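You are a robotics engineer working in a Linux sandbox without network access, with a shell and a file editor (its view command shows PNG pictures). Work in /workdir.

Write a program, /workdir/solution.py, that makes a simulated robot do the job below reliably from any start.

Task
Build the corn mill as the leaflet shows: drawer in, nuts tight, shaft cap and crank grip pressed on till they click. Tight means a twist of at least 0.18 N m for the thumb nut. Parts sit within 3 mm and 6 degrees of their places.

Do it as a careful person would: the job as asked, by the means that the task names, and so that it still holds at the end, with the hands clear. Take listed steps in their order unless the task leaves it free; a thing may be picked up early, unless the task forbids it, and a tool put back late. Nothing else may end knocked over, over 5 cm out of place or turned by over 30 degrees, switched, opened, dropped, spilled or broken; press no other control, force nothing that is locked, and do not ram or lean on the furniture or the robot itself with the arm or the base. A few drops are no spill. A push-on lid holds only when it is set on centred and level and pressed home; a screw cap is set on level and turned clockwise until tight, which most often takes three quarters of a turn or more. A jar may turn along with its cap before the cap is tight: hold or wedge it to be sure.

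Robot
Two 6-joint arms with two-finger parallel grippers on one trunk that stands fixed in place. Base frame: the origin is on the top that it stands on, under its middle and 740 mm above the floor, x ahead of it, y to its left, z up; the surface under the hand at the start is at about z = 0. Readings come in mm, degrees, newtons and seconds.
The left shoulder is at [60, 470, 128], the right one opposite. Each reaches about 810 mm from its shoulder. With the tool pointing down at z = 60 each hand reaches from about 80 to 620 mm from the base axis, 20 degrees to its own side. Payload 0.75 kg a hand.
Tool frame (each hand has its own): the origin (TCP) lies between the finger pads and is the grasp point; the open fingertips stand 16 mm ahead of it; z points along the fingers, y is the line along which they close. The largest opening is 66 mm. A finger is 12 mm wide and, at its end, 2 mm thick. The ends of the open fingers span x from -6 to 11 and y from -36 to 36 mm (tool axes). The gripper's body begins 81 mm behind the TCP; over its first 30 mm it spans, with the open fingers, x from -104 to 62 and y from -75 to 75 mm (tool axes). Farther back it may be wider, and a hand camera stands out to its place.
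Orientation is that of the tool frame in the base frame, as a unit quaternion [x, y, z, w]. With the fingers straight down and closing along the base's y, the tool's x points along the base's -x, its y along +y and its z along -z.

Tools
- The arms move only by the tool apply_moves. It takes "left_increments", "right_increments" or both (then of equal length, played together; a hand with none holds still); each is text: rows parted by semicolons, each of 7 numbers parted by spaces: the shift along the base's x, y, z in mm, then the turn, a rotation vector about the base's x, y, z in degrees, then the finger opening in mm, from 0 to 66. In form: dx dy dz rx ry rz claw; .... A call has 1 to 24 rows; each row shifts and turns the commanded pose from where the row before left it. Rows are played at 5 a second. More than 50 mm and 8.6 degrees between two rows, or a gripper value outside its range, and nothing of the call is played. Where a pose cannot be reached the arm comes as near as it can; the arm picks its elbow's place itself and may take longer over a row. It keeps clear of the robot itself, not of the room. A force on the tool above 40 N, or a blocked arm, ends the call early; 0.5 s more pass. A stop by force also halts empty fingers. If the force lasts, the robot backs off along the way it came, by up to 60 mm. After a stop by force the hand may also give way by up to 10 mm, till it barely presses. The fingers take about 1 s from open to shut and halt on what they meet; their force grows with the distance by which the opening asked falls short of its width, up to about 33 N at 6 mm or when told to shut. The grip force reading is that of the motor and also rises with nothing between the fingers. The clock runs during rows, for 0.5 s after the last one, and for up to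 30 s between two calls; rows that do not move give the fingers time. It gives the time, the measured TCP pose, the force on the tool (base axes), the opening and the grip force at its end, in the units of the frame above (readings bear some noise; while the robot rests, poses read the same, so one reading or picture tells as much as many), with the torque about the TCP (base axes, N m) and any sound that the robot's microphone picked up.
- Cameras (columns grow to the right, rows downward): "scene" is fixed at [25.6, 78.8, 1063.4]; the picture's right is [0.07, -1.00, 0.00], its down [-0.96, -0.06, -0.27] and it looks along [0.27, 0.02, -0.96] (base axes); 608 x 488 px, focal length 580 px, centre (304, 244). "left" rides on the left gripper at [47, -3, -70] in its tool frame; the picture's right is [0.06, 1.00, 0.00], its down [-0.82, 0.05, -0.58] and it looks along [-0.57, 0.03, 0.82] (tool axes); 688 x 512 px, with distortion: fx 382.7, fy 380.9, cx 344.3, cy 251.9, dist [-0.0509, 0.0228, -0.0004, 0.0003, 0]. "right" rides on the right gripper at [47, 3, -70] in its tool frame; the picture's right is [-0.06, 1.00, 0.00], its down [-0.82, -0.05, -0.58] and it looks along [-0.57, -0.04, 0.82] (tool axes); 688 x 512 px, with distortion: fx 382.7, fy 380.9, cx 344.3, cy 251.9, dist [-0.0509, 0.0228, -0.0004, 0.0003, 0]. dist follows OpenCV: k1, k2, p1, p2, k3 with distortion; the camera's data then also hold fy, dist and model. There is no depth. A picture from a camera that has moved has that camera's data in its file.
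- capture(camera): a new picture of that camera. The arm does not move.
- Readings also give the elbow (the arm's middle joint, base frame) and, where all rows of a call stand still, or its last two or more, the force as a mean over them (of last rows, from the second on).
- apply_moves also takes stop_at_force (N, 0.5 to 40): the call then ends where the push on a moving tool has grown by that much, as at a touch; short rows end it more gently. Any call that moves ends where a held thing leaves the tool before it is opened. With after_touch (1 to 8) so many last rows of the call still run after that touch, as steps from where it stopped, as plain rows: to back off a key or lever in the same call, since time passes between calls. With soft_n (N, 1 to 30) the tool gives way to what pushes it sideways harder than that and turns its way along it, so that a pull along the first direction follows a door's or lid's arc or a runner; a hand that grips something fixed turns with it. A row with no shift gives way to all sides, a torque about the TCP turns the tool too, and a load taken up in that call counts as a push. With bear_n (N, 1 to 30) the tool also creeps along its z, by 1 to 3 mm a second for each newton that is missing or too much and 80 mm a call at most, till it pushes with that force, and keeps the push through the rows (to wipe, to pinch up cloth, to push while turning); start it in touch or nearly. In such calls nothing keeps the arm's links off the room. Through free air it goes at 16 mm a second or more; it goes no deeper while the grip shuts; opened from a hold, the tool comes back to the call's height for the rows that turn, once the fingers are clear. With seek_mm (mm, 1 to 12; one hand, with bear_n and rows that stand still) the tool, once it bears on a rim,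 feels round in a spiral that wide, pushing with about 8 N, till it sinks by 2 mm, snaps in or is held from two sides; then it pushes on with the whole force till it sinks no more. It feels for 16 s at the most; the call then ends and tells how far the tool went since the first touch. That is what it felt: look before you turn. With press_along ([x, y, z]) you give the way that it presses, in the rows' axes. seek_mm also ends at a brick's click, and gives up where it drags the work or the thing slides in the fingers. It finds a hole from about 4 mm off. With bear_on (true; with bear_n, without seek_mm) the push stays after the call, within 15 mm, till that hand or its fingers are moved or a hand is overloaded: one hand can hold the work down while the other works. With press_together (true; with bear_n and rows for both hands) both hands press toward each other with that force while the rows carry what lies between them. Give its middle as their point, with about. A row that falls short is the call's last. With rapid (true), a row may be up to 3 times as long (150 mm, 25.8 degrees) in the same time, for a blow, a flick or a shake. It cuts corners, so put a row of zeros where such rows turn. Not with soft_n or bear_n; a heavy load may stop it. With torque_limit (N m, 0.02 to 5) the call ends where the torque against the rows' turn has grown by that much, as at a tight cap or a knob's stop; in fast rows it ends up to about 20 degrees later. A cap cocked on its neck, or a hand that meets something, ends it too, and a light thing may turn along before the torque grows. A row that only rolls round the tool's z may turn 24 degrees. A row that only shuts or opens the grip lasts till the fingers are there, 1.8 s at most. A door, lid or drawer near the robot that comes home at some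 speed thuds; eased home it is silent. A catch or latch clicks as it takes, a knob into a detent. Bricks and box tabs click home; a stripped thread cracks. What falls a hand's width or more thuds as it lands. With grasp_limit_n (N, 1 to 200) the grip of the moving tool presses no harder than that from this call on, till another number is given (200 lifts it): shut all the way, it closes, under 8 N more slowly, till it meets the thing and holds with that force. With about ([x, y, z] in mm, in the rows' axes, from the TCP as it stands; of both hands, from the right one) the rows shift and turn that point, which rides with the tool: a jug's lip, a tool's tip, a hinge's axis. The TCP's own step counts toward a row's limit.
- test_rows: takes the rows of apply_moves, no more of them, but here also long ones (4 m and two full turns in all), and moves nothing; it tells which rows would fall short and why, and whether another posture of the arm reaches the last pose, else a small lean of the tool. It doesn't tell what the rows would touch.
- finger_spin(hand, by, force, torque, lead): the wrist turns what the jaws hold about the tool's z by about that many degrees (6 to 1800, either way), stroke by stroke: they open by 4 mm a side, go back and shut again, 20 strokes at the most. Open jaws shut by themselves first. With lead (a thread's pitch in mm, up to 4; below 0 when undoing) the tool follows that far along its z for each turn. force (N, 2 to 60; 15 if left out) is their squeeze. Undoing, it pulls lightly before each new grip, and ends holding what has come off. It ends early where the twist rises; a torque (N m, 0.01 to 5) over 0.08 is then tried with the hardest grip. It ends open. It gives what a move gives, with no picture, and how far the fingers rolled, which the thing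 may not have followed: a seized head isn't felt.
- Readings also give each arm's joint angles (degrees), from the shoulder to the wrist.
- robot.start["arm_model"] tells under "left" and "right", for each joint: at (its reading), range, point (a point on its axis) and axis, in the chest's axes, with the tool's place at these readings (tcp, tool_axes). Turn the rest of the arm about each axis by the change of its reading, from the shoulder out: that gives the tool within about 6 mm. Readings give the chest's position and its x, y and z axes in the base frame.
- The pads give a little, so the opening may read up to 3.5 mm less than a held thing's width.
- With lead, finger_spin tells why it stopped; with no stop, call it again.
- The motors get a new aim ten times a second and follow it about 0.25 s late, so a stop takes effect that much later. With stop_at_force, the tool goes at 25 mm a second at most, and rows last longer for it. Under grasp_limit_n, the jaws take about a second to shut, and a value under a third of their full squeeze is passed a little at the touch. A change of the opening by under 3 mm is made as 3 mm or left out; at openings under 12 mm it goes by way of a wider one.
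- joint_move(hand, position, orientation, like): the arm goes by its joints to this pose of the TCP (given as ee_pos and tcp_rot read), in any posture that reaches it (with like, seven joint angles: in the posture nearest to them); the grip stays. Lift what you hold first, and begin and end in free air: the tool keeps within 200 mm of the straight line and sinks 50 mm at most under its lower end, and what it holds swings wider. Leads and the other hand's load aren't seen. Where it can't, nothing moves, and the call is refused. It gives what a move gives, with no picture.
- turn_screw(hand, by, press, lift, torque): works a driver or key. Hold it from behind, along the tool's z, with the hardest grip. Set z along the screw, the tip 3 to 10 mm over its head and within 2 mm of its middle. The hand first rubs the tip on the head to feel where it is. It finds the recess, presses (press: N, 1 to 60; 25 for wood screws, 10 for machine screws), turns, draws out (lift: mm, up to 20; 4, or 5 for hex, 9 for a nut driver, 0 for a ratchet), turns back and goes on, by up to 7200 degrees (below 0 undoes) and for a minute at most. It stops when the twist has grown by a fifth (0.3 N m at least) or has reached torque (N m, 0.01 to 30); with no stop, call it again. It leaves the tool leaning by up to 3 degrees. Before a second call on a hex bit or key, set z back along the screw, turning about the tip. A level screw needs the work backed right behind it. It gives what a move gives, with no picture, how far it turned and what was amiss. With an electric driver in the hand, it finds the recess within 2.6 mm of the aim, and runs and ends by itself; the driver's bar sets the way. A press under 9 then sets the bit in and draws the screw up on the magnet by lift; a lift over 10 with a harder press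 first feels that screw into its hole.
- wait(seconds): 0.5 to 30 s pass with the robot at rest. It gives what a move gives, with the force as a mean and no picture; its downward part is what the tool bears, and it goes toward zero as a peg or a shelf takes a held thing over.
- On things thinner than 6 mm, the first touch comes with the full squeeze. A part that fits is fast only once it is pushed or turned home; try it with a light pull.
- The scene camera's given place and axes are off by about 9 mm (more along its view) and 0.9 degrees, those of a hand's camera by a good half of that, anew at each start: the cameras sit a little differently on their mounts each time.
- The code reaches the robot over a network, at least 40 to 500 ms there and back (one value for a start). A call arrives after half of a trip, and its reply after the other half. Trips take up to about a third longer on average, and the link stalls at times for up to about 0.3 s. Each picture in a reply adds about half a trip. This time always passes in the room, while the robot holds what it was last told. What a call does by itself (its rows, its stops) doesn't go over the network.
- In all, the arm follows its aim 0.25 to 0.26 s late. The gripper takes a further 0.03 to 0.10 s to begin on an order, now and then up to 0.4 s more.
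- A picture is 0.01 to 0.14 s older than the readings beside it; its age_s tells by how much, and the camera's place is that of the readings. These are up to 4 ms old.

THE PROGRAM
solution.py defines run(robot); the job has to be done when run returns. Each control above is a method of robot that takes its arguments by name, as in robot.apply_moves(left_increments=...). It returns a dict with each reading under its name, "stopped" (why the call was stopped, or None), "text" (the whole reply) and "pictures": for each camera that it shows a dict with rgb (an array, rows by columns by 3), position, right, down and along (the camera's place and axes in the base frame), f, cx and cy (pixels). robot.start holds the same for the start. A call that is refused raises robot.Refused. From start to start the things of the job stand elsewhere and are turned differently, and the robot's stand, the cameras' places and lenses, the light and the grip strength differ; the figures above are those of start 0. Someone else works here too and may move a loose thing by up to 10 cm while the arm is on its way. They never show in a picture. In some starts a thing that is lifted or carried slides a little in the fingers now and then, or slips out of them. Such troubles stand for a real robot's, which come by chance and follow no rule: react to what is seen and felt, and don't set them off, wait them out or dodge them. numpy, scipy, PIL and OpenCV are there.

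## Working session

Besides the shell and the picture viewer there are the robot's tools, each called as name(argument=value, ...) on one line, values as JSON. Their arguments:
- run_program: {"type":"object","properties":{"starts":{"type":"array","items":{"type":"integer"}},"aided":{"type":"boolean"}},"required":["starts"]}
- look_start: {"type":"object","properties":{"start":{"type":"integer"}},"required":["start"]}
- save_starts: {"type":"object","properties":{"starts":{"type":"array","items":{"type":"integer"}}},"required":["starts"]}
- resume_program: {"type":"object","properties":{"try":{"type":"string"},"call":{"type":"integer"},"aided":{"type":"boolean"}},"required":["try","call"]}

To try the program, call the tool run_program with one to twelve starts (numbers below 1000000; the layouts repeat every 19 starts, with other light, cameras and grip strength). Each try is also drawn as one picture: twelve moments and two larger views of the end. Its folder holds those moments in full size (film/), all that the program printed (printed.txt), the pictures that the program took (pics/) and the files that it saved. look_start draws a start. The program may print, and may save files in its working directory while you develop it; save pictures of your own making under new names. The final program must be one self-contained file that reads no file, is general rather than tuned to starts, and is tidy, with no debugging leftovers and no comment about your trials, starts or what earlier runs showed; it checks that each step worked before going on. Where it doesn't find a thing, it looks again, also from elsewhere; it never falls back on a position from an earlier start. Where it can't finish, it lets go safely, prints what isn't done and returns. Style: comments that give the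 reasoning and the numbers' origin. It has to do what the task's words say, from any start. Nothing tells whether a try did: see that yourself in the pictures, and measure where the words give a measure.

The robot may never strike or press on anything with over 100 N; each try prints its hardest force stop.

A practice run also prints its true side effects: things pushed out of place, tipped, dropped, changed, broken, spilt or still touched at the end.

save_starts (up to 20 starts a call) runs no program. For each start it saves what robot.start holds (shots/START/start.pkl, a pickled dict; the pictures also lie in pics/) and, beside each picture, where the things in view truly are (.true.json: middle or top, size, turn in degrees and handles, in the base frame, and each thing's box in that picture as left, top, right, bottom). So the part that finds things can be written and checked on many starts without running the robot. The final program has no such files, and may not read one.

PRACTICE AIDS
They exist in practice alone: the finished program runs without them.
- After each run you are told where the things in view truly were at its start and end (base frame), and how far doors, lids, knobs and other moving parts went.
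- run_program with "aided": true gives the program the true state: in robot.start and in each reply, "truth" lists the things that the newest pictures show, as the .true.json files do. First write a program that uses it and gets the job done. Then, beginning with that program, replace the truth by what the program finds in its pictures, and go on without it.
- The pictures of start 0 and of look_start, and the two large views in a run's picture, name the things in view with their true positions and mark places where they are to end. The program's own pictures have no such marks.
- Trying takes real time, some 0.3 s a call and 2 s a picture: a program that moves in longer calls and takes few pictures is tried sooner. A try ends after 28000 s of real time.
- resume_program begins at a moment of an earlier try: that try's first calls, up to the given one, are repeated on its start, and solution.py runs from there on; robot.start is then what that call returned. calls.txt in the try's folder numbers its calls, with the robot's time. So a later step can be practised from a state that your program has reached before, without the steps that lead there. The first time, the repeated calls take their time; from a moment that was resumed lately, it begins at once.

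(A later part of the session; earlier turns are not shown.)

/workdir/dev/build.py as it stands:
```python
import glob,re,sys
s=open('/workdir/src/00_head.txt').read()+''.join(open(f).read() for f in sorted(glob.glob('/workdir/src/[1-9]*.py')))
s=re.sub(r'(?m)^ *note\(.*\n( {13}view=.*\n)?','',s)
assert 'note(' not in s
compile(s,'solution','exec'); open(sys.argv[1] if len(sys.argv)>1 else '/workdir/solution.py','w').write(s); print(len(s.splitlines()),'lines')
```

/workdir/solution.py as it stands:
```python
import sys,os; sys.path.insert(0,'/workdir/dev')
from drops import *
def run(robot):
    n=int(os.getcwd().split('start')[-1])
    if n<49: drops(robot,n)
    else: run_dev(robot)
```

```bash
cd /workdir; cat src/90_run.py; cat src/80_job.py
```

```text
def run(robot):
    job = Job(robot)
    steps = job.steps()
    try:
        while steps:
            job.attempt(*steps[0][1:])
            steps.pop(0)
    except Trouble as trouble:
        print(f"Stopped, since {trouble}. Not done: " + "; ".join(step[0] for step in steps) + ".")
    try:
        job.attempt(job.park)
    except Trouble as trouble:
        print(f"The hands are not parked, since {trouble}.")
    if not steps:
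        print("The mill is built.")


# ---------------------------------------------------------------------------------------- the job

DRAWER_SEAT = upright(0, -17.5, 13.3)
SHAFT_TOP = 216.0     # with the shaft on its spring
CRANK_YAW = -30.0     # in the leaflet's view from above it points 30 degrees to the front of the bridge
# Sideways offsets (mm) to try, one after the other, when a hole does not take its pin.
PROBES = [np.zeros(3)] * 2 + [r * heading(a + 20 * r) for r, step in ((1.2, 90), (2.4, 60)) for a in range(0, 360, step)]


def at(x, z, yaw=0.0):
    return upright(x, 0, z, yaw)


class Job(Stand):
    def __init__(self, robot):
        super().__init__(robot)
        self.snapped = []    # the push fits that have been heard to go home

    def ready(self, thing):
        """See to it that the mill is known, and that a part stands within the left hand's reach."""
        if self.mill.place is None:
            self.find_mill()
        for tries in range(6):
            if thing.place is None:
                self.search([thing], thing.haunt[:3] * (1, 1, 0))
            if thing.upright:
                break
            if tries == 5:
                raise Trouble(f"the {thing.kind.name} cannot be stood up")
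            self.right_up(thing)
        if self.left.range_to(thing.at) > 560:
            self.hand_over(thing)

    def seat(self, thing, seat):
        thing.seat, thing.place = seat, self.mill.place @ seat

    # The drawer

    def pusher(self, y, z=30.0):
        """The easiest pose with the fingertips at a point in front of the drawer's knob."""
        blocks = self.blocks(*self.trays, *(part for part in self.parts if part.kind is DRAWER))
        tools = [pinch(carry(self.mill.place, (0, y, z)), yaw_of(self.mill.place) + 90 + yaw) for yaw in (0, 180, 90, -90)]
        costs = [self.awkwardness(self.left, tool, 30, 0, blocks) + 8 * k for k, tool in enumerate(tools)]
        if min(costs) == np.inf:
            raise Trouble("the left hand cannot get in front of the drawer")
        return tools[int(np.argmin(costs))]

    def front_picture(self):
        """A picture of the mill's front from as straight before it as the wrist can turn."""
        arm, knob = self.left, carry(self.mill.place, (0, -80, 10))
        for aside in (0, 25, -25, 50, -50, 70, -70):
            toward = yaw_of(self.mill.place) + 90 + aside
            point = knob - 30 * heading(toward)
            side = wrap(toward - bearing(point - arm.shoulder))
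            view = self.look_at(arm, point, side, 125) if abs(side) < 160 else None
            if view is not None:
                return self.checked(view)
        raise Trouble("the mill's front cannot be looked at")

    def feed_drawer(self, drawer):
        """Hold the drawer by its front wall and feed it into the opening, which leaves it only 2 mm
        all round, out of the camera's sight. So it goes in askew, an upper corner first, with 6 mm
        of room. That corner is then borne against the opening's, where it stays while the
        drawer is set straight. The deck stops the inner finger when 34 mm are still to go."""
        arm = self.left

        def inside(depth, out=-2.0, askew=0.0):
            corner = pose(turn([0, 0, 6 * askew]) @ turn([-10 * askew, 0, 0]), (53.3 + min(out, 1.5), depth - 65, 66 + out))
            return self.mill.place @ corner @ pose(at=(-51, -70.5, -49))

        self.ready(drawer)
        self.place_mill(True)
        self.front_picture()
        hold, _ = self.choose(arm, drawer, [inside(-14, -6, 1)], 40)
        self.pick(arm, drawer, hold)
        self.travel(arm, shifted(inside(-16, -6, 1), 30 * UP) @ inverse(arm.hold))
        self.check_held(snap(arm))
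        arm.go(inside(-12, -6, 1) @ inverse(arm.hold), 15)
        arm.settle(inside(-8, -6, 1) @ inverse(arm.hold), carry(arm.hold, (51, 70, 49)), 0.9, 5)
        try:
            for stage in ((7, -6, 1), (7, 3, 1), (12, 3, 0.6), (18, 2, 0.3), (28, 0, 0), (22, -2, 0)):
                arm.go(inside(*stage) @ inverse(arm.hold), 8, learn=False)
                note("feed", stage, gap(inverse(self.mill.place) @ arm.tool @ arm.hold, inverse(self.mill.place) @ inside(*stage)), arm.force)
            # If it is in, the opening's sides keep the wrist from swinging it, and that joint lags.
            lags = []
            for angle in (4, -8, 4):
                arm.roll(angle, 2)
                lags.append(arm.order[5] - arm.q[5])
            note("swing", np.array(lags))
            if lags[0] - lags[1] < 1.2:
                raise Trouble("the drawer has not found its opening")
            for depth in (45, 65, 84):
                arm.go(inside(depth, -2.5) @ inverse(arm.hold), 12, learn=False)
                note("feed", depth, gap(inverse(self.mill.place) @ arm.tool @ arm.hold, inverse(self.mill.place) @ inside(depth)), arm.force)
        except Trouble:
            # It has to be out from under the deck before the hand may rise.
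            if arm.held is not None:
                arm.go(inside(-25, -3) @ inverse(arm.hold), 10, learn=False)
            raise
        self.let_go(arm, 50)
        self.seat(drawer, shifted(DRAWER_SEAT, (0, -36, 0)))

    def drawer_gap(self, drawer):
        """Measure how far the drawer stands out of its opening; None if it is not seen there."""
        view, offs = self.front_picture(), np.arange(-3, 100, 0.5)
        places = [self.mill.place @ shifted(DRAWER_SEAT, (0, -off, 0)) for off in offs]
        k, score = self.best_of(view, drawer, places)
        # The empty opening has much the same edges, but no brass knob.
        knob = view.read(view.coloured(BRASS), view.project(carry(places[k], circle(0, -63, 30, 5)))).mean()
        note("drawer gap", offs[k], score, knob, view=view, items=[(DRAWER.shape, places[k], self.screens(view, drawer))])
        if score < (0.3 if knob > 0.4 else 0.5):
            return None
        self.seat(drawer, shifted(DRAWER_SEAT, (0, -offs[k] * (offs[k] > 1.5), 0)))
        return offs[k]

    def close_drawer(self, drawer):
        """Push the drawer home by its knob with the shut fingers, and see that it is."""
        arm = self.left
        for give in (6.0, 9.0, 12.0):
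            start = drawer.seat[1, 3] - 98
            tool, inward = self.pusher(start), self.mill.place[:3, 1]
            self.travel(arm, tool, 0)
            left = arm.advance(shifted(tool, (-96 - start) * inward), inward, 6.0, give, press=True, learn=False)
            note("push", left, arm.force)
            arm.go(shifted(arm.tool, 15 * UP - 20 * inward), 20)
            off = self.drawer_gap(drawer)
            if off is None:
                drawer.lose()
                raise Trouble("the drawer is not seen in its opening")
            if off <= 1.5:
                return
        raise Trouble("the drawer does not close")

    def put_drawer_in(self, drawer):
        if self.mill.place is None:
            self.find_mill()
        if drawer.place is None and np.linalg.norm(drawer.haunt[:2] - self.mill.at[:2]) < 130:
            self.drawer_gap(drawer)    # lost so near, it may be in the opening
        if not drawer.fitted:
            self.feed_drawer(drawer)
        self.close_drawer(drawer)
        self.slides = 0

    # Parts that go on from above

    def thread(self, seat, gate):
        """Bring the held part's hole over the tip of a pin, at the height `gate`, and down past it."""
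        arm, above = self.left, gate - seat[2, 3]
        for probe in PROBES:
            self.check_held(self.mill_picture(arm))
            goal = shifted(self.mill.place @ seat, probe) @ inverse(arm.hold)
            arm.settle(shifted(goal, (above + 3) * UP), arm.hold[:3, 3], 0.6, 7)
            note("over", gap(arm.tool, shifted(goal, (above + 3) * UP)))
            left = arm.advance(shifted(goal, (above - 8) * UP), -UP, 2.5, 7.0, learn=False)
            note("gate", gate, probe[:2], left, arm.force)
            if left < 2:
                return
            arm.go(shifted(goal, (above + 8) * UP), 10, learn=False)
        raise Trouble(f"the {arm.held.kind.name} does not go over its pin")

    def bring(self, thing, seat, gates, cost=lambda tool: 0.0):
        """Fetch a part and lower it over the pins' tips, at the heights `gates`, onto a seat in the
        mill. Tell that seat, turned as the part has been set on."""
        arm = self.left
        self.ready(thing)
        places = [self.mill.place @ seat @ upright(0, 0, 0, yaw) for yaw in np.arange(0, 360, thing.kind.period)]
        inward, rise = self.mill.at - places[0][:3, 3], gates[0] - seat[2, 3] + 10

        def costs(tool):
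            # Off the middle, the camera should look toward the mill so as to see enough of it.
            away = abs(wrap(bearing(-tool[:3, 0]) - bearing(inward))) if np.hypot(*inward[:2]) > 20 else 0.0
            return cost(tool) + away / 8

        hold, place = self.choose(arm, thing, places, rise, costs)
        seat = inverse(self.mill.place) @ place
        self.pick(arm, thing, hold)
        self.travel(arm, shifted(self.mill.place @ seat, rise * UP) @ inverse(arm.hold))
        for gate in gates:
            goal = shifted(self.mill.place @ seat, (gate - seat[2, 3] + 10) * UP) @ inverse(arm.hold)
            if arm.tool[2, 3] > goal[2, 3] + 8:
                arm.go(goal, 12, learn=False)
            self.thread(seat, gate)
        goal = self.mill.place @ seat @ inverse(arm.hold)
        if arm.tool[2, 3] > goal[2, 3] + 14:
            arm.go(shifted(goal, 8 * UP), 10, learn=False)
        # Should it jam on the way, it mostly slides on once it is let go; the picture will tell.
        left = arm.advance(goal, -UP, 3.0, 8.0, learn=False)
        note("seat", left, arm.force)
        return seat

    def check_seat(self, thing):
        """See that a part sits where it should. One picture that shows it there is enough; what
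        seems amiss in one is looked at from other sides."""
        arm, high = self.left, None
        for side in (None, 0, 50, -50):
            view = snap(arm) if side is None else self.look_at(arm, thing.at + thing.kind.height * UP / 2, side, 150)
            if view is None:
                continue
            found = self.sight_fitted(self.checked(view), thing)
            if found.share > 0.33 and found.count > 8:
                if found.place[2, 3] < thing.at[2] + 3.6:
                    return
                high = found.place
        if high is None:
            thing.lose()
            raise Trouble(f"the {thing.kind.name} is not seen on the mill")
        self.seat(thing, shifted(thing.seat, (high[2, 3] - thing.at[2]) * UP))
        raise Trouble(f"the {thing.kind.name} sticks above its seat")

    def release(self, thing, seat):
        self.let_go(self.left, 30)
        self.seat(thing, seat)
        self.check_seat(thing)

    def stack(self, thing, seat, gates, fall=0.0, cost=lambda tool: 0.0):
        """Set a part on. Where the hand cannot follow it right down, it slides the last `fall` mm."""
        self.release(thing, shifted(self.bring(thing, shifted(seat, fall * UP), gates, cost), -fall * UP))

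    def screw_on(self, nut, seat):
        """The nut slides down its rod till 7 mm above the bridge, where it takes the thread, of
        about 1.1 mm pitch. From there it is turned by strokes of the wrist, some seven of them."""
        arm, claw = self.left, NUT.width + 10
        if not nut.fitted or nut.seat[2, 3] > seat[2, 3] + 10:
            self.stack(nut, shifted(seat, 7 * UP), [ROD_TOP], 2, lambda tool: 99 * (180 - lean_of(tool)))
        if self.mill.place is None:
            self.find_mill()

        def over(yaw, rise=0.0):
            # The fingertips stay 8 mm above the bridge, on which they must not catch.
            return pointing(carry(self.mill.place @ seat, (0, 0, 24 + rise)), yaw)

        def take_nut(roll):
            # A nut held off the wrist's axis drags the whole mill round, so each grip is aimed anew.
            arm.roll(facing - arm.q[5])
            self.mill_picture(arm)
            arm.roll(roll - arm.q[5])
            arm.settle(over(bearing(-arm.tool[:3, 0])), (0, 0, 10), 0.6, 5)
            note("aim", gap(arm.tool, over(bearing(-arm.tool[:3, 0]))), self.mill.at[:2], yaw_of(self.mill.place))
            if abs(arm.grip(0) - NUT.width) > 3.5:
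                arm.grip(claw)
                raise Trouble("the fingers did not close on the thumb nut")

        def free_nut():
            arm.relax()
            arm.grip(claw)

        def holds_twist():
            # 0.18 N m is asked; about 0.06 of the reading is the wrist's own friction.
            twists = []
            while len(twists) < 18 and max(twists, default=0) < 0.33:
                arm.roll(-2, 2)
                twists.append(arm.twist)
            note("tight", np.array(twists) * 100, arm.width)
            return max(twists) > 0.27

        inward = bearing(self.mill.at - nut.at)
        yaw = min((inward + aside for aside in (0, 20, -20)), key=lambda a: self.awkwardness(arm, over(a), 20, claw, self.blocks(nut)))
        self.travel(arm, over(yaw, 20), claw)
        arm.go(over(yaw, 3), 12)
        facing = arm.q[5]
        for _ in range(13):
            take_nut(166)
            stopped = arm.roll(-166 - arm.q[5], torque_limit=0.12)
            note("stroke", arm.q[5], bool(stopped), arm.width)
            free_nut()
            if stopped:
                take_nut(np.clip(facing, -110, 160))
                tight = holds_twist()
                free_nut()
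                if tight:
                    break
        else:
            raise Trouble("the thumb nut turns without getting tight")
        arm.roll(facing - arm.q[5])
        arm.go(shifted(arm.tool, 26 * UP), 20)
        self.seat(nut, seat)
        self.check_seat(nut)

    def fit_crank(self, crank, seat):
        """The crank's hexagon has only 2 degrees of play. So it is borne down on the shaft's and
        turned till it drops on, within a sixth of a turn; then both are turned to their place."""
        arm = self.left
        rest = shifted(seat, 19 * UP) @ upright(0, 0, 0, -30)
        self.bring(crank, rest, [SHAFT_TOP], lambda tool: 0 if arm.joints_for(tool, 601.0) is None else max(0, abs(arm.joints_for(tool, 601.0)[5]) - 80))

        def aim(yaw, z):
            return self.mill.place @ seat @ upright(0, 0, z, yaw) @ inverse(arm.hold)

        def height():
            return (inverse(self.mill.place @ seat) @ arm.tool @ arm.hold)[2, 3]

        for yaw in (*range(-30, 41, 5), *range(35, -41, -5)):
            arm.go(aim(yaw, 9), 5, learn=False)
            note("hex", yaw, height(), arm.force)
            if height() < 13.5:
                break
        else:
            raise Trouble("the crank does not drop on the shaft's hexagon")
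        left = arm.advance(aim(yaw, 0), -UP, 3.0, 8.0, learn=False)
        note("crank seat", left)
        if left > 5:
            raise Trouble("the crank sticks on the shaft")
        arm.go(aim(0, 1), 10, learn=False)
        self.check_held(self.mill_picture(arm))
        arm.go(aim(0, 1), 10, learn=False)
        self.release(crank, seat)

    def measure_crank(self, crank):
        """The crank turns freely with the shaft and sags on it, so it is measured whenever that
        counts. Tell where the tip of its pin is in the mill."""
        if self.mill.place is None:
            self.find_mill()
        for side in (0, 45, -45):
            view = self.look_at(self.left, carry(crank.place, (THROW / 2, 0, 8)), side, 125)
            if view is None:
                continue
            self.checked(view)
            places = [crank.place @ upright(0, 0, 0, yaw) for yaw in range(-180, 180, 2)]
            guess, behind = places[self.best_of(view, crank, places)[0]], self.screens(view, crank)
            found = fit([view], CRANK.shape, guess, doubt_at(guess, guess, (0.5, 0.5, 1.0), (1.0, 2.5, 3.0)), behind, (5, 3, 2))
            seen = inverse(self.mill.place) @ found.place
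            note("crank", found.share, found.count, yaw_of(seen), carry(seen, (THROW, 0, 24)), view=view, items=[(CRANK.shape, found.place, behind)])
            if found.share > 0.4 and found.count > 25:
                self.seat(crank, at(0, crank.seat[2, 3], yaw_of(seen)))
                return carry(seen, (THROW, 0, 24))
        raise Trouble("the crank is not seen on the shaft")

    def press_on(self, thing, seat, gate):
        """Set a push fit on its pin and press, about 3 N harder each time, till it snaps."""
        arm = self.left
        if thing not in self.snapped:
            snaps = arm.snaps
            seat = shifted(self.bring(thing, shifted(seat, 2 * UP), [gate]), -2 * UP)
            goal = self.mill.place @ seat @ inverse(arm.hold)
            for depth in np.arange(3, 37, 3):
                if arm.snaps > snaps or arm.move(shifted(goal, -depth * UP), 10, learn=False):
                    break
                note("press", depth, gap(arm.tool, goal)[:3], arm.force, arm.reply.get("heard"))
            self.let_go(arm, 30)
            self.seat(thing, seat)
            if arm.snaps == snaps:
                raise Trouble(f"the {thing.kind.name} does not snap on")
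            self.snapped.append(thing)

    def press_grip_on(self, grip, crank):
        self.ready(grip)
        x, y, tip = self.measure_crank(crank)
        self.press_on(grip, upright(x, y, tip - 16), tip)

    def turn_crank(self, grip, crank):
        """Should the pressing have turned the crank, lead it back by its grip."""
        arm = self.left
        for _ in range(4):
            x, y, tip = self.measure_crank(crank)
            self.seat(grip, upright(x, y, tip - 16))
            off = wrap(CRANK_YAW - yaw_of(crank.seat))
            if abs(off) < 1.8:    # 2.5 mm at the grip
                return
            hold, _ = self.choose(arm, grip, [grip.place], 20, lambda tool: 99 * (180 - lean_of(tool)))
            tool = grip.place @ hold
            self.travel(arm, drawn_back(tool, hover(grip, tool)), opening(GRIP))
            arm.settle(tool, within=0.9, tries=4)
            arm.grip(0)
            for angle in np.linspace(0, off, 2 + int(abs(off) / 6))[1:]:
                goal = nudged(tool, np.r_[np.zeros(5), angle], self.mill.at)
                arm.go(pose(tool[:3, :3], goal[:3, 3]), 6, learn=False)
            arm.settle(pose(tool[:3, :3], goal[:3, 3]), within=0.7, tries=4)
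            arm.relax()
            arm.grip(opening(GRIP))
            arm.go(shifted(arm.tool, 35 * UP), 20)
        raise Trouble("the crank does not stay at its angle")

    def check_drawer(self, drawer):
        if self.mill.place is None:
            self.find_mill()
        off = self.drawer_gap(drawer)
        if off is None:
            raise Trouble("the drawer is not seen in its opening")
        if off > 1.5:
            self.close_drawer(drawer)

    # The whole

    def steps(self):
        drawer, spring, shaft, ring, hopper, pillar, other_pillar, bridge, nut, other_nut, collar, crank, grip, cap = self.parts
        return [("find the parts", self.find_all),
                ("put the drawer in", self.put_drawer_in, drawer),
                ("place the body", self.place_mill, False),
                ("set the spring on", self.stack, spring, at(0, 76), [PIN_TOP], 9),
                ("set the burr shaft on", self.stack, shaft, at(0, 90), [PIN_TOP]),
                ("set the ring burr on", self.stack, ring, at(0, 76), [SHAFT_TOP, 117], 23),
                ("set the hopper on", self.stack, hopper, at(0, 86), [SHAFT_TOP, 116]),
                ("set the first pillar on", self.stack, pillar, at(ROD, 76), [ROD_TOP]),
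                ("set the second pillar on", self.stack, other_pillar, at(-ROD, 76), [ROD_TOP]),
                ("set the bridge on", self.stack, bridge, at(0, 154), [SHAFT_TOP, ROD_TOP]),
                ("tighten the first nut", self.screw_on, nut, at(ROD, 166)),
                ("tighten the second nut", self.screw_on, other_nut, at(-ROD, 166)),
                ("set the collar on", self.stack, collar, at(0, 166), [SHAFT_TOP]),
                ("set the crank on", self.fit_crank, crank, at(0, 188, CRANK_YAW)),
                ("press the shaft cap on", self.press_on, cap, at(0, 206), SHAFT_TOP),
                ("press the crank grip on", self.press_grip_on, grip, crank),
                ("turn the crank to its place", self.turn_crank, grip, crank),
                ("see that the drawer has stayed in", self.check_drawer, drawer)]

    def recover(self):
        """Empty both hands, setting down what they hold where it stood last, and lift them."""
        for arm in self.arms:
            if arm.held is not None:
                self.put(arm, arm.held.rest)
            self.rise(arm)

    def attempt(self, step, *arguments):
        for last in [False] * 5 + [True]:
            try:
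                self.recover()
                return step(*arguments)
            except Trouble as trouble:
                note("TROUBLE", trouble)
                if last:
                    raise

    def park(self):
        """Leave both hands empty and well clear of the mill."""
        self.recover()
        for arm in self.arms:
            self.clear_for(arm)
```

```bash
cd /workdir; cp solution.py /tmp/stub.py; python3 dev/build.py; cat src/00_head.txt; cat src/78_hands.py
```

```text
2353 lines
"""Builds the hand corn mill in the order of its leaflet.

The hand cameras find and measure all things by fitting the edges of solid models, whose sizes
were measured from pictures of the parts. The mill's body serves as a landmark on which each arm
learns the errors of its readings. The body is slid to where the left hand can work on it from
straight above; the right hand brings over the parts that the left one cannot reach. Each step is
checked by sight, touch or sound, and is begun anew when a part has slipped, fallen or been moved.
"""


# ----------------------------------------------------------------------------- taking and putting

def opening(kind):
    return min(66.0, kind.width + 18)


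def hover(thing, tool):
    """How far above its hold a hand waits, with the fingertips just over the thing's top."""
    return max(14.0, thing.blocks()[:, 6].max() + 14 - carry(tool, (3.5, 0, 16))[2])


# To stand a fallen part up: the point of it that is taken, its width there, and the lean from
# which it will drop back on its foot when let go, with some margin.
RIGHTING = {SPRING: ((0, 0, 7), 15.6, 28), SHAFT: ((0, 0, 58), 9.8, 8), RING: ((0, 0, 20), 47.6, 32), HOPPER: ((0, 0, 14), 55.8, 27),
            PILLAR: ((0, 0, 50), 15.8, 3), NUT: ((0, 0, 8), 24.7, 35), COLLAR: ((0, 0, 11), 33.4, 35), GRIP: ((0, 0, 26), 30.0, 15),
            CAP: ((0, 0, 7), 18.0, 28), BRIDGE: ((0, 0, 6), 12.0, 45), CRANK: ((34, 0, 4), 11.0, 45)}


class Hands(Finder):
    def awkwardness(self, arm, tool, rise, width, blocks):
        """What speaks against working at this pose and `rise` above it: little room, a twisted
        wrist, a stretched arm, a leaning hand."""
        high = drawn_back(tool, rise)
        if arm.joints_for(high) is None:
            return np.inf
        space = min(self.clear(arm, T, width, blocks) for T in (tool, high))
        if space < 1:
            return np.inf
        q, stretch = arm.joints_for(tool, 601.0), np.linalg.norm(carry(high, (0, 0, -200)) - arm.shoulder)
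        return (2 * max(0, 10 - space) + abs(q[5]) / 25 + max(0, abs(q[5]) - 150) + abs(q[3]) / 6
                + max(0, stretch - 560) / 3 + (180 - lean_of(tool)) / 3)

    def choose(self, arm, thing, places, rise, extra=lambda tool: 0):
        """The best way to hold a thing, given where it is and the places where it may go."""
        kind, blocks = thing.kind, self.blocks(thing, *self.trays)
        costs, best = {}, (np.inf, None, None)
        for hold in kind.holds:
            tool = thing.place @ hold
            if (180 - lean_of(tool)) / 1.5 > best[0]:
                continue
            first = self.awkwardness(arm, tool, hover(thing, tool), opening(kind), blocks)
            for place in places if first < best[0] else ():
                tool = place @ hold
                key = tuple(np.round(tool[:3].ravel(), 1))
                if key not in costs:
                    costs[key] = self.awkwardness(arm, tool, rise, kind.width + 9, blocks) + extra(tool)
                if first + costs[key] < best[0]:
                    best = (first + costs[key], hold, place)
        if best[1] is None:
            raise Trouble(f"the {arm.hand} hand finds no way to take the {kind.name}")
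        return best[1:]

    def take(self, arm, thing, hold, width, rise):
        """Come down `rise` mm with open fingers and close them on a thing of that width."""
        goal, claw = thing.place @ hold, arm.claw
        arm.settle(drawn_back(goal, rise - 6), within=1.5, tries=3)
        arm.go(drawn_back(goal, 3), 12)
        arm.settle(goal, within=0.9, tries=4)
        closed = arm.grip(0)
        if not max(0.8, width - 4.8) < closed < width + 4:
            arm.grip(claw)
            arm.go(drawn_back(goal, rise), 20)
            thing.lose()
            raise Trouble(f"the fingers closed to {closed:.1f} mm on the {thing.kind.name}")
        # Closing centres the thing between the pads.
        arm.held, arm.hold = thing, inverse(arm.tool) @ thing.place
        arm.hold[1, 3] = inverse(hold)[1, 3]
        thing.rest, thing.seat = thing.rest if thing.fitted else thing.place, None

    def pick(self, arm, thing, hold, lift=24.0):
        """Take a standing part and lift it, by default clear of the tray's pegs."""
        kind = thing.kind
        rise = hover(thing, thing.place @ hold)
        above = drawn_back(thing.place @ hold, rise)
        self.clear_for(arm)
        # Fingers that are nearly shut would hide most of a thing that is held by its wall.
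        self.travel(arm, above, 66 if kind.width < 5 and self.clear(arm, above, 66, self.blocks()) > 5 else opening(kind))
        if not self.sight(snap(arm), thing):
            thing.lose()
            raise Trouble(f"the {kind.name} is no longer where it was")
        if arm.claw != opening(kind):
            arm.grip(opening(kind))
        self.take(arm, thing, hold, kind.width, rise)
        arm.go(shifted(thing.place @ hold, lift * UP), 15)

    def let_go(self, arm, rise):
        thing, tool = arm.held, arm.tool
        thing.place = tool @ arm.hold
        arm.relax()
        arm.grip(arm.width + 12)
        arm.held = None
        arm.go(drawn_back(tool, rise), 20)

    def put(self, arm, place):
        """Stand the held thing on the table."""
        thing = arm.held
        thing.rest = place
        self.travel(arm, shifted(place, 14 * UP) @ inverse(arm.hold))
        self.sight_held(snap(arm))
        goal = place @ inverse(arm.hold)
        arm.go(shifted(goal, 5 * UP), 15)
        left = arm.advance(goal, -UP, 2.5, 4.0, press=True)
        note("put", left, arm.force)
        thing.place = place
        self.let_go(arm, hover(thing, goal))
        thing.place = shifted(place, (thing.at - place[:3, 3]) * (1, 1, 0))

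    def spots(self, mill_at, blocks):
        """Points of the table that both hands reach, and what speaks against each as a place to
        hand over, with the mill at mill_at: a long reach, little room, the mill under the arm."""
        points = grid(range(105, 340, 15), range(-90, 100, 15))
        reach = np.max([np.linalg.norm((points - arm.shoulder)[:, :2], axis=1) for arm in self.arms], axis=0)
        space = table_room(points, blocks)
        to_mill = (np.asarray(mill_at)[..., None, :] - points)[..., :2]
        to_shoulder = unit((self.left.shoulder - points)[:, :2])
        beside = np.abs(to_mill[..., 0] * to_shoulder[:, 1] - to_mill[..., 1] * to_shoulder[:, 0])
        apart = np.linalg.norm(to_mill, axis=-1)
        cost = (reach - 470) / 2 + 2 * np.maximum(0, reach - 530) + np.maximum(0, 65 - space) + np.maximum(0, 190 - apart)
        return points, cost + np.maximum(0, 100 - beside) / 3 + 999 * ((space < 35) | (apart < 135))

    def hand_over(self, thing):
        """The right hand stands a part on the table where the left hand can take it."""
        blocks = self.blocks(thing)
        points, costs = self.spots(self.mill.at, self.blocks(thing, self.mill))
        for k in np.argsort(costs)[:24:3]:
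            places = [upright(*points[k], yaw) for yaw in range(0, 360, 15)]
            places = [T for T in places if room(carry(T, skin(thing.kind)), blocks) > 15 and (
                thing.kind.round or all(self.left.joints_for(T @ hold) is not None for hold in thing.kind.holds))]
            try:
                hold, place = self.choose(self.right, thing, places, 35)
                self.choose(self.left, Thing(thing.kind, place), [place], 0)
            except Trouble:
                continue
            self.pick(self.right, thing, hold)
            return self.put(self.right, place)
        raise Trouble(f"there is no place to hand over the {thing.kind.name}")

    def headroom(self, tool, width):
        """How far the hand, from a little above its fingertips on, stays over table and trays."""
        points = hand_skin(round(width))
        points = carry(tool, points[points[:, 2] < -12])
        return min(points[:, 2].min(), room(points, np.vstack([tray.blocks() for tray in self.trays])))

    def righting_holds(self, thing):
        """The ways to take a fallen part: the tool's pose, the level axis about which the part has
        to be turned up, and how far the hand leans about that axis against the turn."""
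        kind, place = thing.kind, thing.place
        middle = carry(place, RIGHTING[kind][0])
        if lean_of(place) < 135:
            axes = [unit(np.cross(place[:3, 2], UP))]
        else:
            axes = [heading(a) for a in (range(0, 360, 30) if kind.round else yaw_of(place) + np.array([0, 180]))]
        floor = self.floor(middle[None])[0]
        # A round part is taken across its axis, so the hand can lean; a long one only from above.
        for axis, lean, side in itertools.product(axes, (0, 15, 25, 35, 43) if kind.round else (0,), (-90, 90)):
            tool = pose(turn(-lean * axis) @ pinch((0, 0, 0), bearing(axis) + side + 90 * (not kind.round))[:3, :3], middle)
            tool = tool @ pose(at=(-3.5, 0, -9))
            tool = shifted(tool, UP * max(0.0, floor + 2 - carry(tool, [(-2, 0, 16), (9, 0, 16)])[:, 2].min()))
            # The hopper's funnel is in the way of fingers that come from its side.
            if kind is not HOPPER or tool[:3, 2] @ place[:3, 2] > -0.45:
                yield tool, axis, lean, side

    def plan_righting(self, arm, thing, claw):
        """The hold, and the pose at which to let go, that turn a fallen part most nearly by a
        quarter turn toward upright. Failing that, it is only laid down where there is more room."""
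        kind, blocks = thing.kind, self.blocks(thing)
        loose = self.blocks(thing, *self.trays)
        points, costs = self.spots(self.mill.at, self.blocks(thing, self.mill))
        costs = costs + 3 * np.maximum(0, 85 - table_room(points, blocks))
        need, best, known = min(lean_of(thing.place), 96.0), (np.inf, None, None), {}

        ways = list(self.righting_holds(thing))

        def ease(tool, rise, blocks):
            return self.awkwardness(arm, tool, rise, claw, blocks) if self.headroom(tool, claw) > 4 else np.inf

        def put_down(hold, rot, again):
            """The easiest pose for the hand with the part, turned so, just over the table at a free
            spot; if it is to be taken again there, then with the hand leaning well."""
            place, options = resting(kind, rot), [(np.inf, None)]
            place = shifted(place, UP * max(0.0, 3 - carry(place @ hold, hand_skin(round(claw)))[:, 2].min()))
            place = shifted(place, -carry(place, LOOKS[kind][2]) * (1, 1, 0))
            for k, yaw in itertools.product(np.argsort(costs)[:21:5], range(0, 360, 30)):
                there = upright(*points[k], yaw) @ place
                if room(carry(there, skin(kind)), blocks) > 10:
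                    cost = ease(there @ hold, 50, blocks) + costs[k] / 5
                    if again and cost < np.inf:
                        cost += min([200] + [ease(there @ inverse(thing.place) @ way[0], 30, blocks) for way in ways[:10] if way[2] > 30])
                    options.append((cost, there @ hold))
            return min(options, key=lambda option: option[0])

        for tool, axis, lean, side in ways:
            first, hold = ease(tool, hover(thing, tool), loose), inverse(thing.place) @ tool
            for angle in {min(need, lean + more) for more in (30, 40, 47, 53)} | {0.0}:
                cost = first + (2 * (need - angle) if need - angle <= RIGHTING[kind][2] + 6 * (need > 95.9) else 300 + 9 * angle)
                if cost < best[0]:
                    key = (lean, side, angle, kind.round or round(bearing(axis)))
                    if key not in known:
                        known[key] = put_down(hold, turn(angle * axis) @ thing.place[:3, :3], not angle)
                    if cost + known[key][0] < best[0]:
                        best = (cost + known[key][0], hold, known[key][1] @ inverse(hold))
        note("righting", kind.name, arm.hand, best[0], best[1] is not None and np.r_[lean_of(thing.place), 180 - lean_of(thing.place @ best[1]), 180 - lean_of(best[2] @ best[1]), lean_of(best[2])])
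        return best

    def right_up(self, thing):
        """Turn a fallen part by up to a quarter turn toward upright, and set it down again."""
        width = RIGHTING[thing.kind][1]
        claw = min(66.0, width + 17)
        arms = [arm for arm in self.arms if arm.range_to(thing.at) < 660]
        plans = [(*self.plan_righting(arm, thing, claw), arm) for arm in arms]
        _, hold, place, arm = min(plans, key=lambda plan: plan[0], default=(None,) * 4)
        if hold is None:
            raise Trouble(f"the fallen {thing.kind.name} cannot be taken")
        self.clear_for(arm)
        view = self.look_at(arm, carry(thing.place, LOOKS[thing.kind][2]), 0, 125)
        if view is not None and not self.sight(view, thing):
            thing.lose()
            raise Trouble(f"the fallen {thing.kind.name} is no longer where it was")
        rise = hover(thing, thing.place @ hold)
        self.travel(arm, drawn_back(thing.place @ hold, rise), claw)
        self.take(arm, thing, hold, width, rise)
        arm.go(shifted(arm.tool, 24 * UP), 15)
        self.put(arm, place)
        thing.lose()
```

run_program(starts=[61,62])

```text
start 61: the program ran to its end; ended at 471 s after 293 calls; force stops 0; side effects: mill shaft is still touched; mill shaft does not stay where it was left; picture: runs/027_start61/film.png
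truly, at the start (base frame, mm): mill body middle [433.0, -10.0, 92.0], turned 102.0 degrees; meal drawer middle [430.0, 330.0, 29.0], turned -90.0 degrees; burr spring middle [266.0, -236.0, 11.0], turned -88.0 degrees; burr shaft middle [476.0, -228.0, 67.0], turned -88.0 degrees; ring burr middle [479.0, -290.0, 24.0], turned -88.0 degrees; hopper middle [154.0, 320.0, 32.0], turned 138.0 degrees; brass pillar middle [349.0, -168.0, 43.0], turned -88.0 degrees; brass pillar middle [409.0, -166.0, 43.0], turned -88.0 degrees; mill bridge middle [420.0, 220.0, 10.0], turned -90.0 degrees; shaft collar middle [474.0, -163.0, 15.0], turned -88.0 degrees; crank middle [371.0, -298.0, 16.0], turned -88.0 degrees; thumb nut middle [331.0, -234.0, 12.0], turned -88.0 degrees; thumb nut middle [396.0, -231.0, 12.0], turned -88.0 degrees; crank grip middle [274.0, -171.0, 23.0], turned -88.0 degrees; shaft cap middle [275.0, 230.0, 13.0], turned -90.0 degrees; mill burr tray middle [376.0, -232.0, 10.0], turned -88.0 degrees
truly, at the end (base frame, mm): mill body middle [133.0, 117.0, 92.0], turned -161.0 degrees; meal drawer middle [125.0, 143.0, 38.0], turned -161.0 degrees; burr spring middle [132.0, 120.0, 83.0], turned -86.0 degrees; burr shaft middle [291.0, 5.0, 80.0], turned -57.0 degrees; ring burr middle [479.0, -290.0, 24.0], turned -88.0 degrees; hopper middle [154.0, 320.0, 32.0], turned 138.0 degrees; brass pillar middle [349.0, -168.0, 43.0], turned -88.0 degrees; brass pillar middle [409.0, -166.0, 43.0], turned -88.0 degrees; mill bridge middle [420.0, 220.0, 10.0], turned -90.0 degrees; shaft collar middle [474.0, -163.0, 15.0], turned -88.0 degrees; crank middle [371.0, -298.0, 16.0], turned -88.0 degrees; thumb nut middle [331.0, -234.0, 12.0], turned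 -88.0 degrees; thumb nut middle [396.0, -231.0, 12.0], turned -88.0 degrees; crank grip middle [274.0, -171.0, 23.0], turned -88.0 degrees; shaft cap middle [275.0, 230.0, 13.0], turned -90.0 degrees; mill burr tray middle [376.0, -232.0, 10.0], turned -88.0 degrees
Stopped, since the right hand has no free way to [284.   5. 142.]. Not done: set the burr shaft on; set the ring burr on; set the hopper on; set the first pillar on; set the second pillar on; set the bridge on; tighten the first nut; tighten the second nut; set the collar on; set the crank on; press the shaft cap on; press the crank grip on; turn the crank to its place; see that the drawer has stayed in.
The hands are not parked, since the right hand has no free way to [284.   5. 142.].

start 62: the program ran to its end; ended at 1923 s after 1223 calls; force stops 1, the hardest at 40 N; side effects: none; picture: runs/027_start62/film.png
truly, at the start (base frame, mm): mill body middle [394.0, 107.0, 92.0], turned -167.0 degrees; meal drawer middle [429.0, 430.0, 29.0], turned -90.0 degrees; burr spring middle [260.0, -130.0, 11.0], turned -90.0 degrees; burr shaft middle [470.0, -130.0, 67.0], turned -90.0 degrees; ring burr middle [470.0, -192.0, 24.0], turned -90.0 degrees; hopper middle [235.0, 539.0, 32.0], turned 150.0 degrees; brass pillar middle [345.0, -65.0, 43.0], turned -90.0 degrees; brass pillar middle [405.0, -65.0, 43.0], turned -90.0 degrees; mill bridge middle [420.0, 320.0, 10.0], turned -90.0 degrees; shaft collar middle [470.0, -65.0, 15.0], turned -90.0 degrees; crank middle [363.0, -196.0, 16.0], turned -90.0 degrees; thumb nut middle [325.0, -130.0, 12.0], turned -90.0 degrees; thumb nut middle [390.0, -130.0, 12.0], turned -90.0 degrees; crank grip middle [270.0, -65.0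, 23.0], turned -90.0 degrees; shaft cap middle [275.0, 330.0, 13.0], turned -90.0 degrees; mill burr tray middle [370.0, -130.0, 10.0], turned -90.0 degrees
truly, at the end (base frame, mm): mill body middle [243.0, 146.0, 92.0], turned -143.0 degrees; meal drawer middle [229.0, 162.0, 38.0], turned -143.0 degrees; burr shaft middle [240.0, 149.0, 153.0], turned -21.0 degrees; hopper middle [241.0, 149.0, 118.0], turned -100.0 degrees; brass pillar middle [287.0, 184.0, 115.0], turned -61.0 degrees; brass pillar middle [196.0, 114.0, 115.0], turned 62.0 degrees; mill bridge middle [241.0, 149.0, 160.0], turned 127.0 degrees; shaft collar middle [240.0, 150.0, 177.0], turned -51.0 degrees; crank middle [202.0, 144.0, 199.0], turned -81.0 degrees; thumb nut middle [288.0, 184.0, 174.0], turned -117.0 degrees; thumb nut middle [195.0, 114.0, 174.0], turned 58.0 degrees; crank grip middle [161.0, 137.0, 211.0], turned 37.0 degrees; shaft cap middle [239.0, 150.0, 215.0], turned -98.0 degrees; mill drawer tray middle [370.0, 390.0, 6.0], turned -90.0 degrees; dishcloth middle [323.0, -470.0, 18.0], its own corners [[313.0, -383.0, 3.0], [255.0, -506.0, 1.0], [365.0, -566.0, 1.0], [408.0, -356.0, 1.0]], 29% lying open; mill burr tray middle [370.0, -130.0, 10.0], turned -90.0 degrees
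The mill is built.
```

View /workdir/runs/027_start61/film.png

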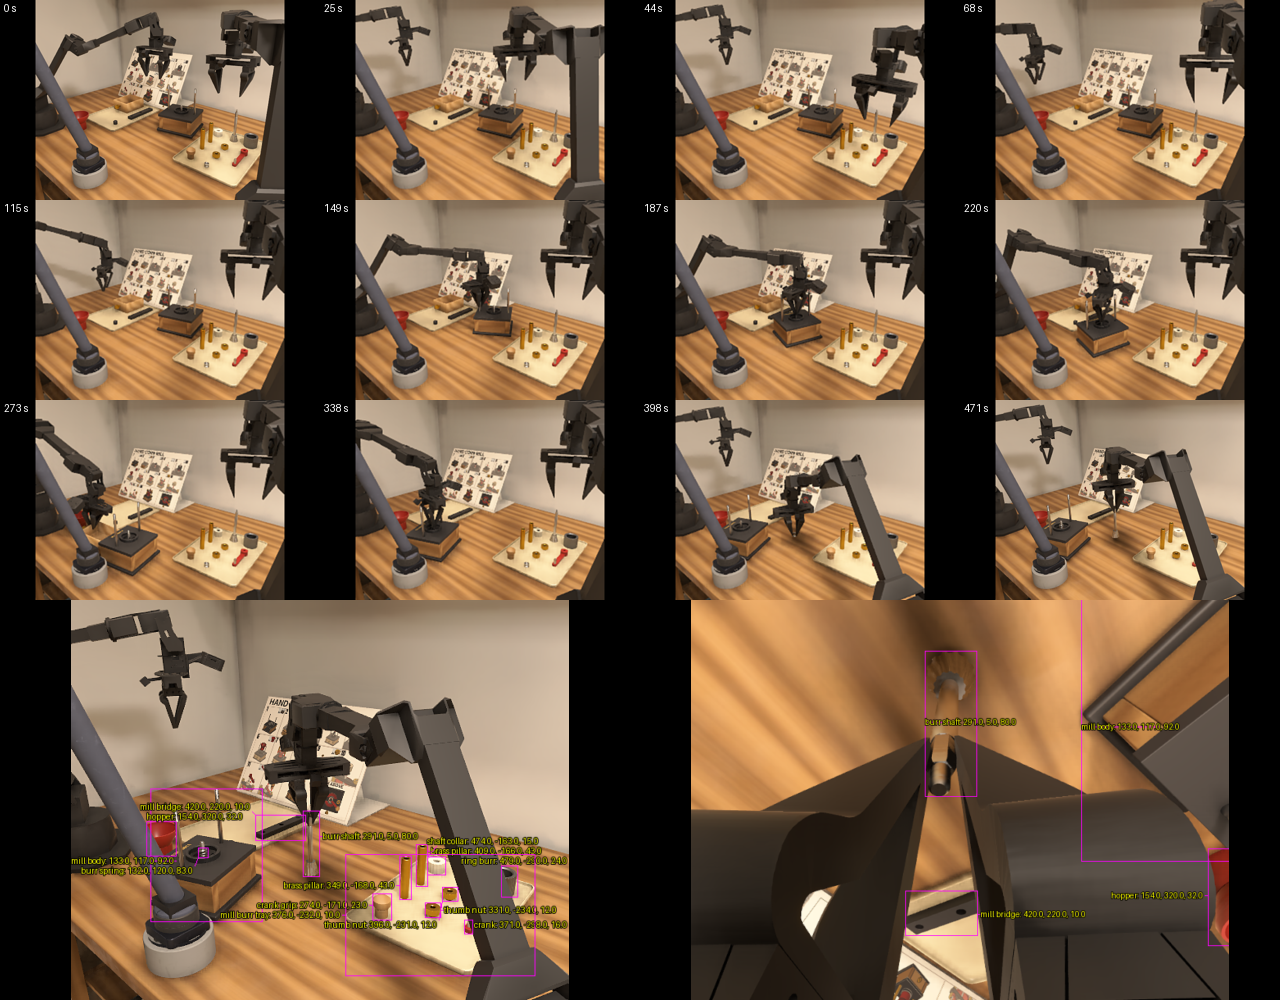

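```bash
cd /workdir; ls runs/027_start61; tail -32 runs/027_start61/calls.txt | cut -c1-220; cat src/70_bench.py
```

```text
calls.txt
film
film.png
pics
printed.txt
solution.py
262 432.6 s apply_moves
263 433.6 s apply_moves
264 434.6 s apply_moves
265 435.8 s apply_moves
266 436.8 s apply_moves
267 437.8 s apply_moves
268 438.7 s apply_moves
269 439.7 s apply_moves
270 440.7 s apply_moves
271 441.7 s apply_moves
272 442.7 s apply_moves
273 443.7 s apply_moves
274 444.7 s apply_moves
275 445.7 s apply_moves
276 446.6 s apply_moves
277 447.6 s apply_moves
278 448.6 s apply_moves
279 450.0 s apply_moves
280 450.1 s capture
281 452.1 s apply_moves
282 454.9 s apply_moves
283 457.8 s apply_moves
284 457.8 s capture
285 459.5 s apply_moves
286 460.5 s apply_moves
287 461.5 s apply_moves
288 462.7 s apply_moves
289 464.1 s apply_moves
290 465.8 s apply_moves
291 469.4 s apply_moves
292 471.2 s apply_moves
293 471.2 s capture


# ------------------------------------------------------------------------------- getting about

def drawn_back(tool, rise):
    """A pose `rise` higher, to which the fingers slide along their pads."""
    along = UP - tool[:3, 1] * tool[2, 1]
    return shifted(tool, along * rise / along[2])


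def raised(arm, tool, height):
    """That pose at no less than this height, drawn in or out as far as the arm's reach demands."""
    if height <= tool[2, 3]:
        return tool
    inward = unit((arm.shoulder - tool[:3, 3]) * (1, 1, 0))
    for back in (0, 10, 20, 30, 45, 60, -20, -40, -70):
        up = shifted(tool, (height - tool[2, 3]) * UP + back * inward)
        if arm.joints_for(up) is not None:
            return up
    raise Trouble(f"the {arm.hand} hand cannot rise to {height:.0f} mm")


class Bench:
    """The two arms and all that stands between them."""

    def __init__(self, robot):
        self.robot = robot
        self.arms = self.left, self.right = Arm(robot, "left"), Arm(robot, "right")
        self.mill = Thing(MILL)
        self.trays = [Thing(TRAY), Thing(TRAY)]    # right, left
        self.parts = [Thing(kind) for kind in KIT]

    def blocks(self, *without):
        """All that is in the way, but for some things and what the hands hold."""
        rows = [MAST] + [[(*arm.shoulder[:2], 0, 0, 0, 105, 40), (*arm.shoulder[:2], 0, 0, 0, 70, 170)] for arm in self.arms]
        tray = self.trays[1].place
        if tray is not None:
            # The leaflet stands just behind the drawer's tray and leans back.
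            back = heading(wrap(yaw_of(tray), 180))
            rows.append([(*(tray[:3, 3] + (212 + 0.25 * z) * back)[:2], bearing(back), 50, 230, 0, z + 60) for z in range(0, 300, 60)])
        without += (self.left.held, self.right.held)
        return np.vstack(rows + [t.blocks() for t in [self.mill] + self.trays + self.parts if t not in without])

    def floor(self, points):
        """The height of what things stand on there."""
        trays = np.vstack([np.zeros((0, 7))] + [t.blocks() for t in self.trays if t.place is not None])
        return TRAY_FLOOR * (table_room(points, trays) < -3)

    @staticmethod
    def clear(arm, tool, width, blocks, load=None):
        """How much room a hand at this pose would have; far below 0 if it is out of reach."""
        q = arm.joints_for(tool, 597.0)
        if q is None:
            return -999.0
        points = carry(tool, hand_skin(round(width)) if load is None else np.vstack([hand_skin(round(width)), load]))
        near = blocks[np.hypot(*(blocks[:, :2] - tool[:2, 3]).T) < 190 + blocks[:, 3:6].sum(axis=1)]
        return min(room(points, near), arm_room(arm, q, blocks))

    def route(self, arm, goal, width):
        """Poses that lead up, over and down to the goal, as low and straight as leaves a finger's
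        width of room. Where there is not that much, the roomiest way is taken."""
        start, blocks = arm.tool, self.blocks()
        load = None if arm.held is None else carry(arm.hold, skin(arm.held.kind))

        def room_along(stops, least):
            space = 12.0
            for ends in zip(stops, stops[1:]):
                a, b = (arm.q if T is start else arm.joints_for(T, 601.0) for T in ends)
                if a is None or b is None:
                    return -999.0
                count = 3 + int(max(np.linalg.norm(gap(*ends)[:3]) / 20, abs(a[5] - b[5]) / 14))
                for T in arm.between(a + arm.errors[:6], b + arm.errors[:6], np.linspace(0, 1, count)[1:-1]):
                    lowest = min(carry(T, p)[:, 2].min() for p in (hand_skin(round(width)), load) if p is not None)
                    space = min(space, lowest, self.clear(arm, T, width, blocks, load))
                    if space <= least:
                        return space
            return space

        best = (1.0, None)
        for swerve in (0, -110, 110):
            for height in np.arange(min(start[2, 3], goal[2, 3]), 400, 16):
                try:
                    stops = [raised(arm, T, height) for T in (start, goal)]
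                except Trouble:
                    continue
                if swerve:
                    ends = [arm.q if T is start else arm.joints_for(T, 601.0) for T in stops]
                    if any(q is None for q in ends):
                        continue
                    middle = arm.between(*(q + arm.errors[:6] for q in ends), [0.5])[0]
                    stops.insert(1, shifted(middle, swerve * unit((middle[:3, 3] - arm.shoulder) * (1, 1, 0))))
                space = room_along(stops, best[0])
                if space > best[0]:
                    best = (space, stops)
                if space >= 12:
                    return stops
        return best[1]

    def rise(self, arm):
        """Go straight up till the hand, and what it holds, is clear of everything."""
        blocks = self.blocks()
        load = None if arm.held is None else carry(arm.hold, skin(arm.held.kind))
        stops = [T for T in (shifted(arm.tool, z * UP) for z in range(0, 170, 6)) if arm.joints_for(T, 597.0) is not None]
        free = next((T for T in stops if self.clear(arm, T, arm.width, blocks, load) > 3), None)
        if free is not None and free[2, 3] > arm.tool[2, 3] + 1:
            arm.go(shifted(free, 4 * UP), 20, learn=False)

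    def travel(self, arm, goal, claw=None):
        self.rise(arm)
        stops = None if arm.joints_for(goal, 601.0) is None else self.route(arm, goal, max(arm.width, claw or 0))
        if stops is None:
            raise Trouble(f"the {arm.hand} hand has no free way to {np.round(goal[:3, 3])}")
        pace = 45 if arm.held is None else 32
        if np.abs(gap(stops[0], arm.tool)).max() > 4:
            arm.go(stops[0], pace)
        for stop in stops[1:]:
            if np.abs(gap(stop, goal)).max() > 4:
                arm.go(stop, pace, claw=claw)
        arm.go(goal, pace, claw=claw)

    def clear_for(self, arm):
        """Take the other hand out of this one's way, to its own side."""
        other = self.right if arm is self.left else self.left
        side = np.sign(other.shoulder[1])
        if other.tool[1, 3] * side < 310 or other.tool[2, 3] < 190:
            self.travel(other, pointing((250, 350 * side, 270), -30 * side))
```

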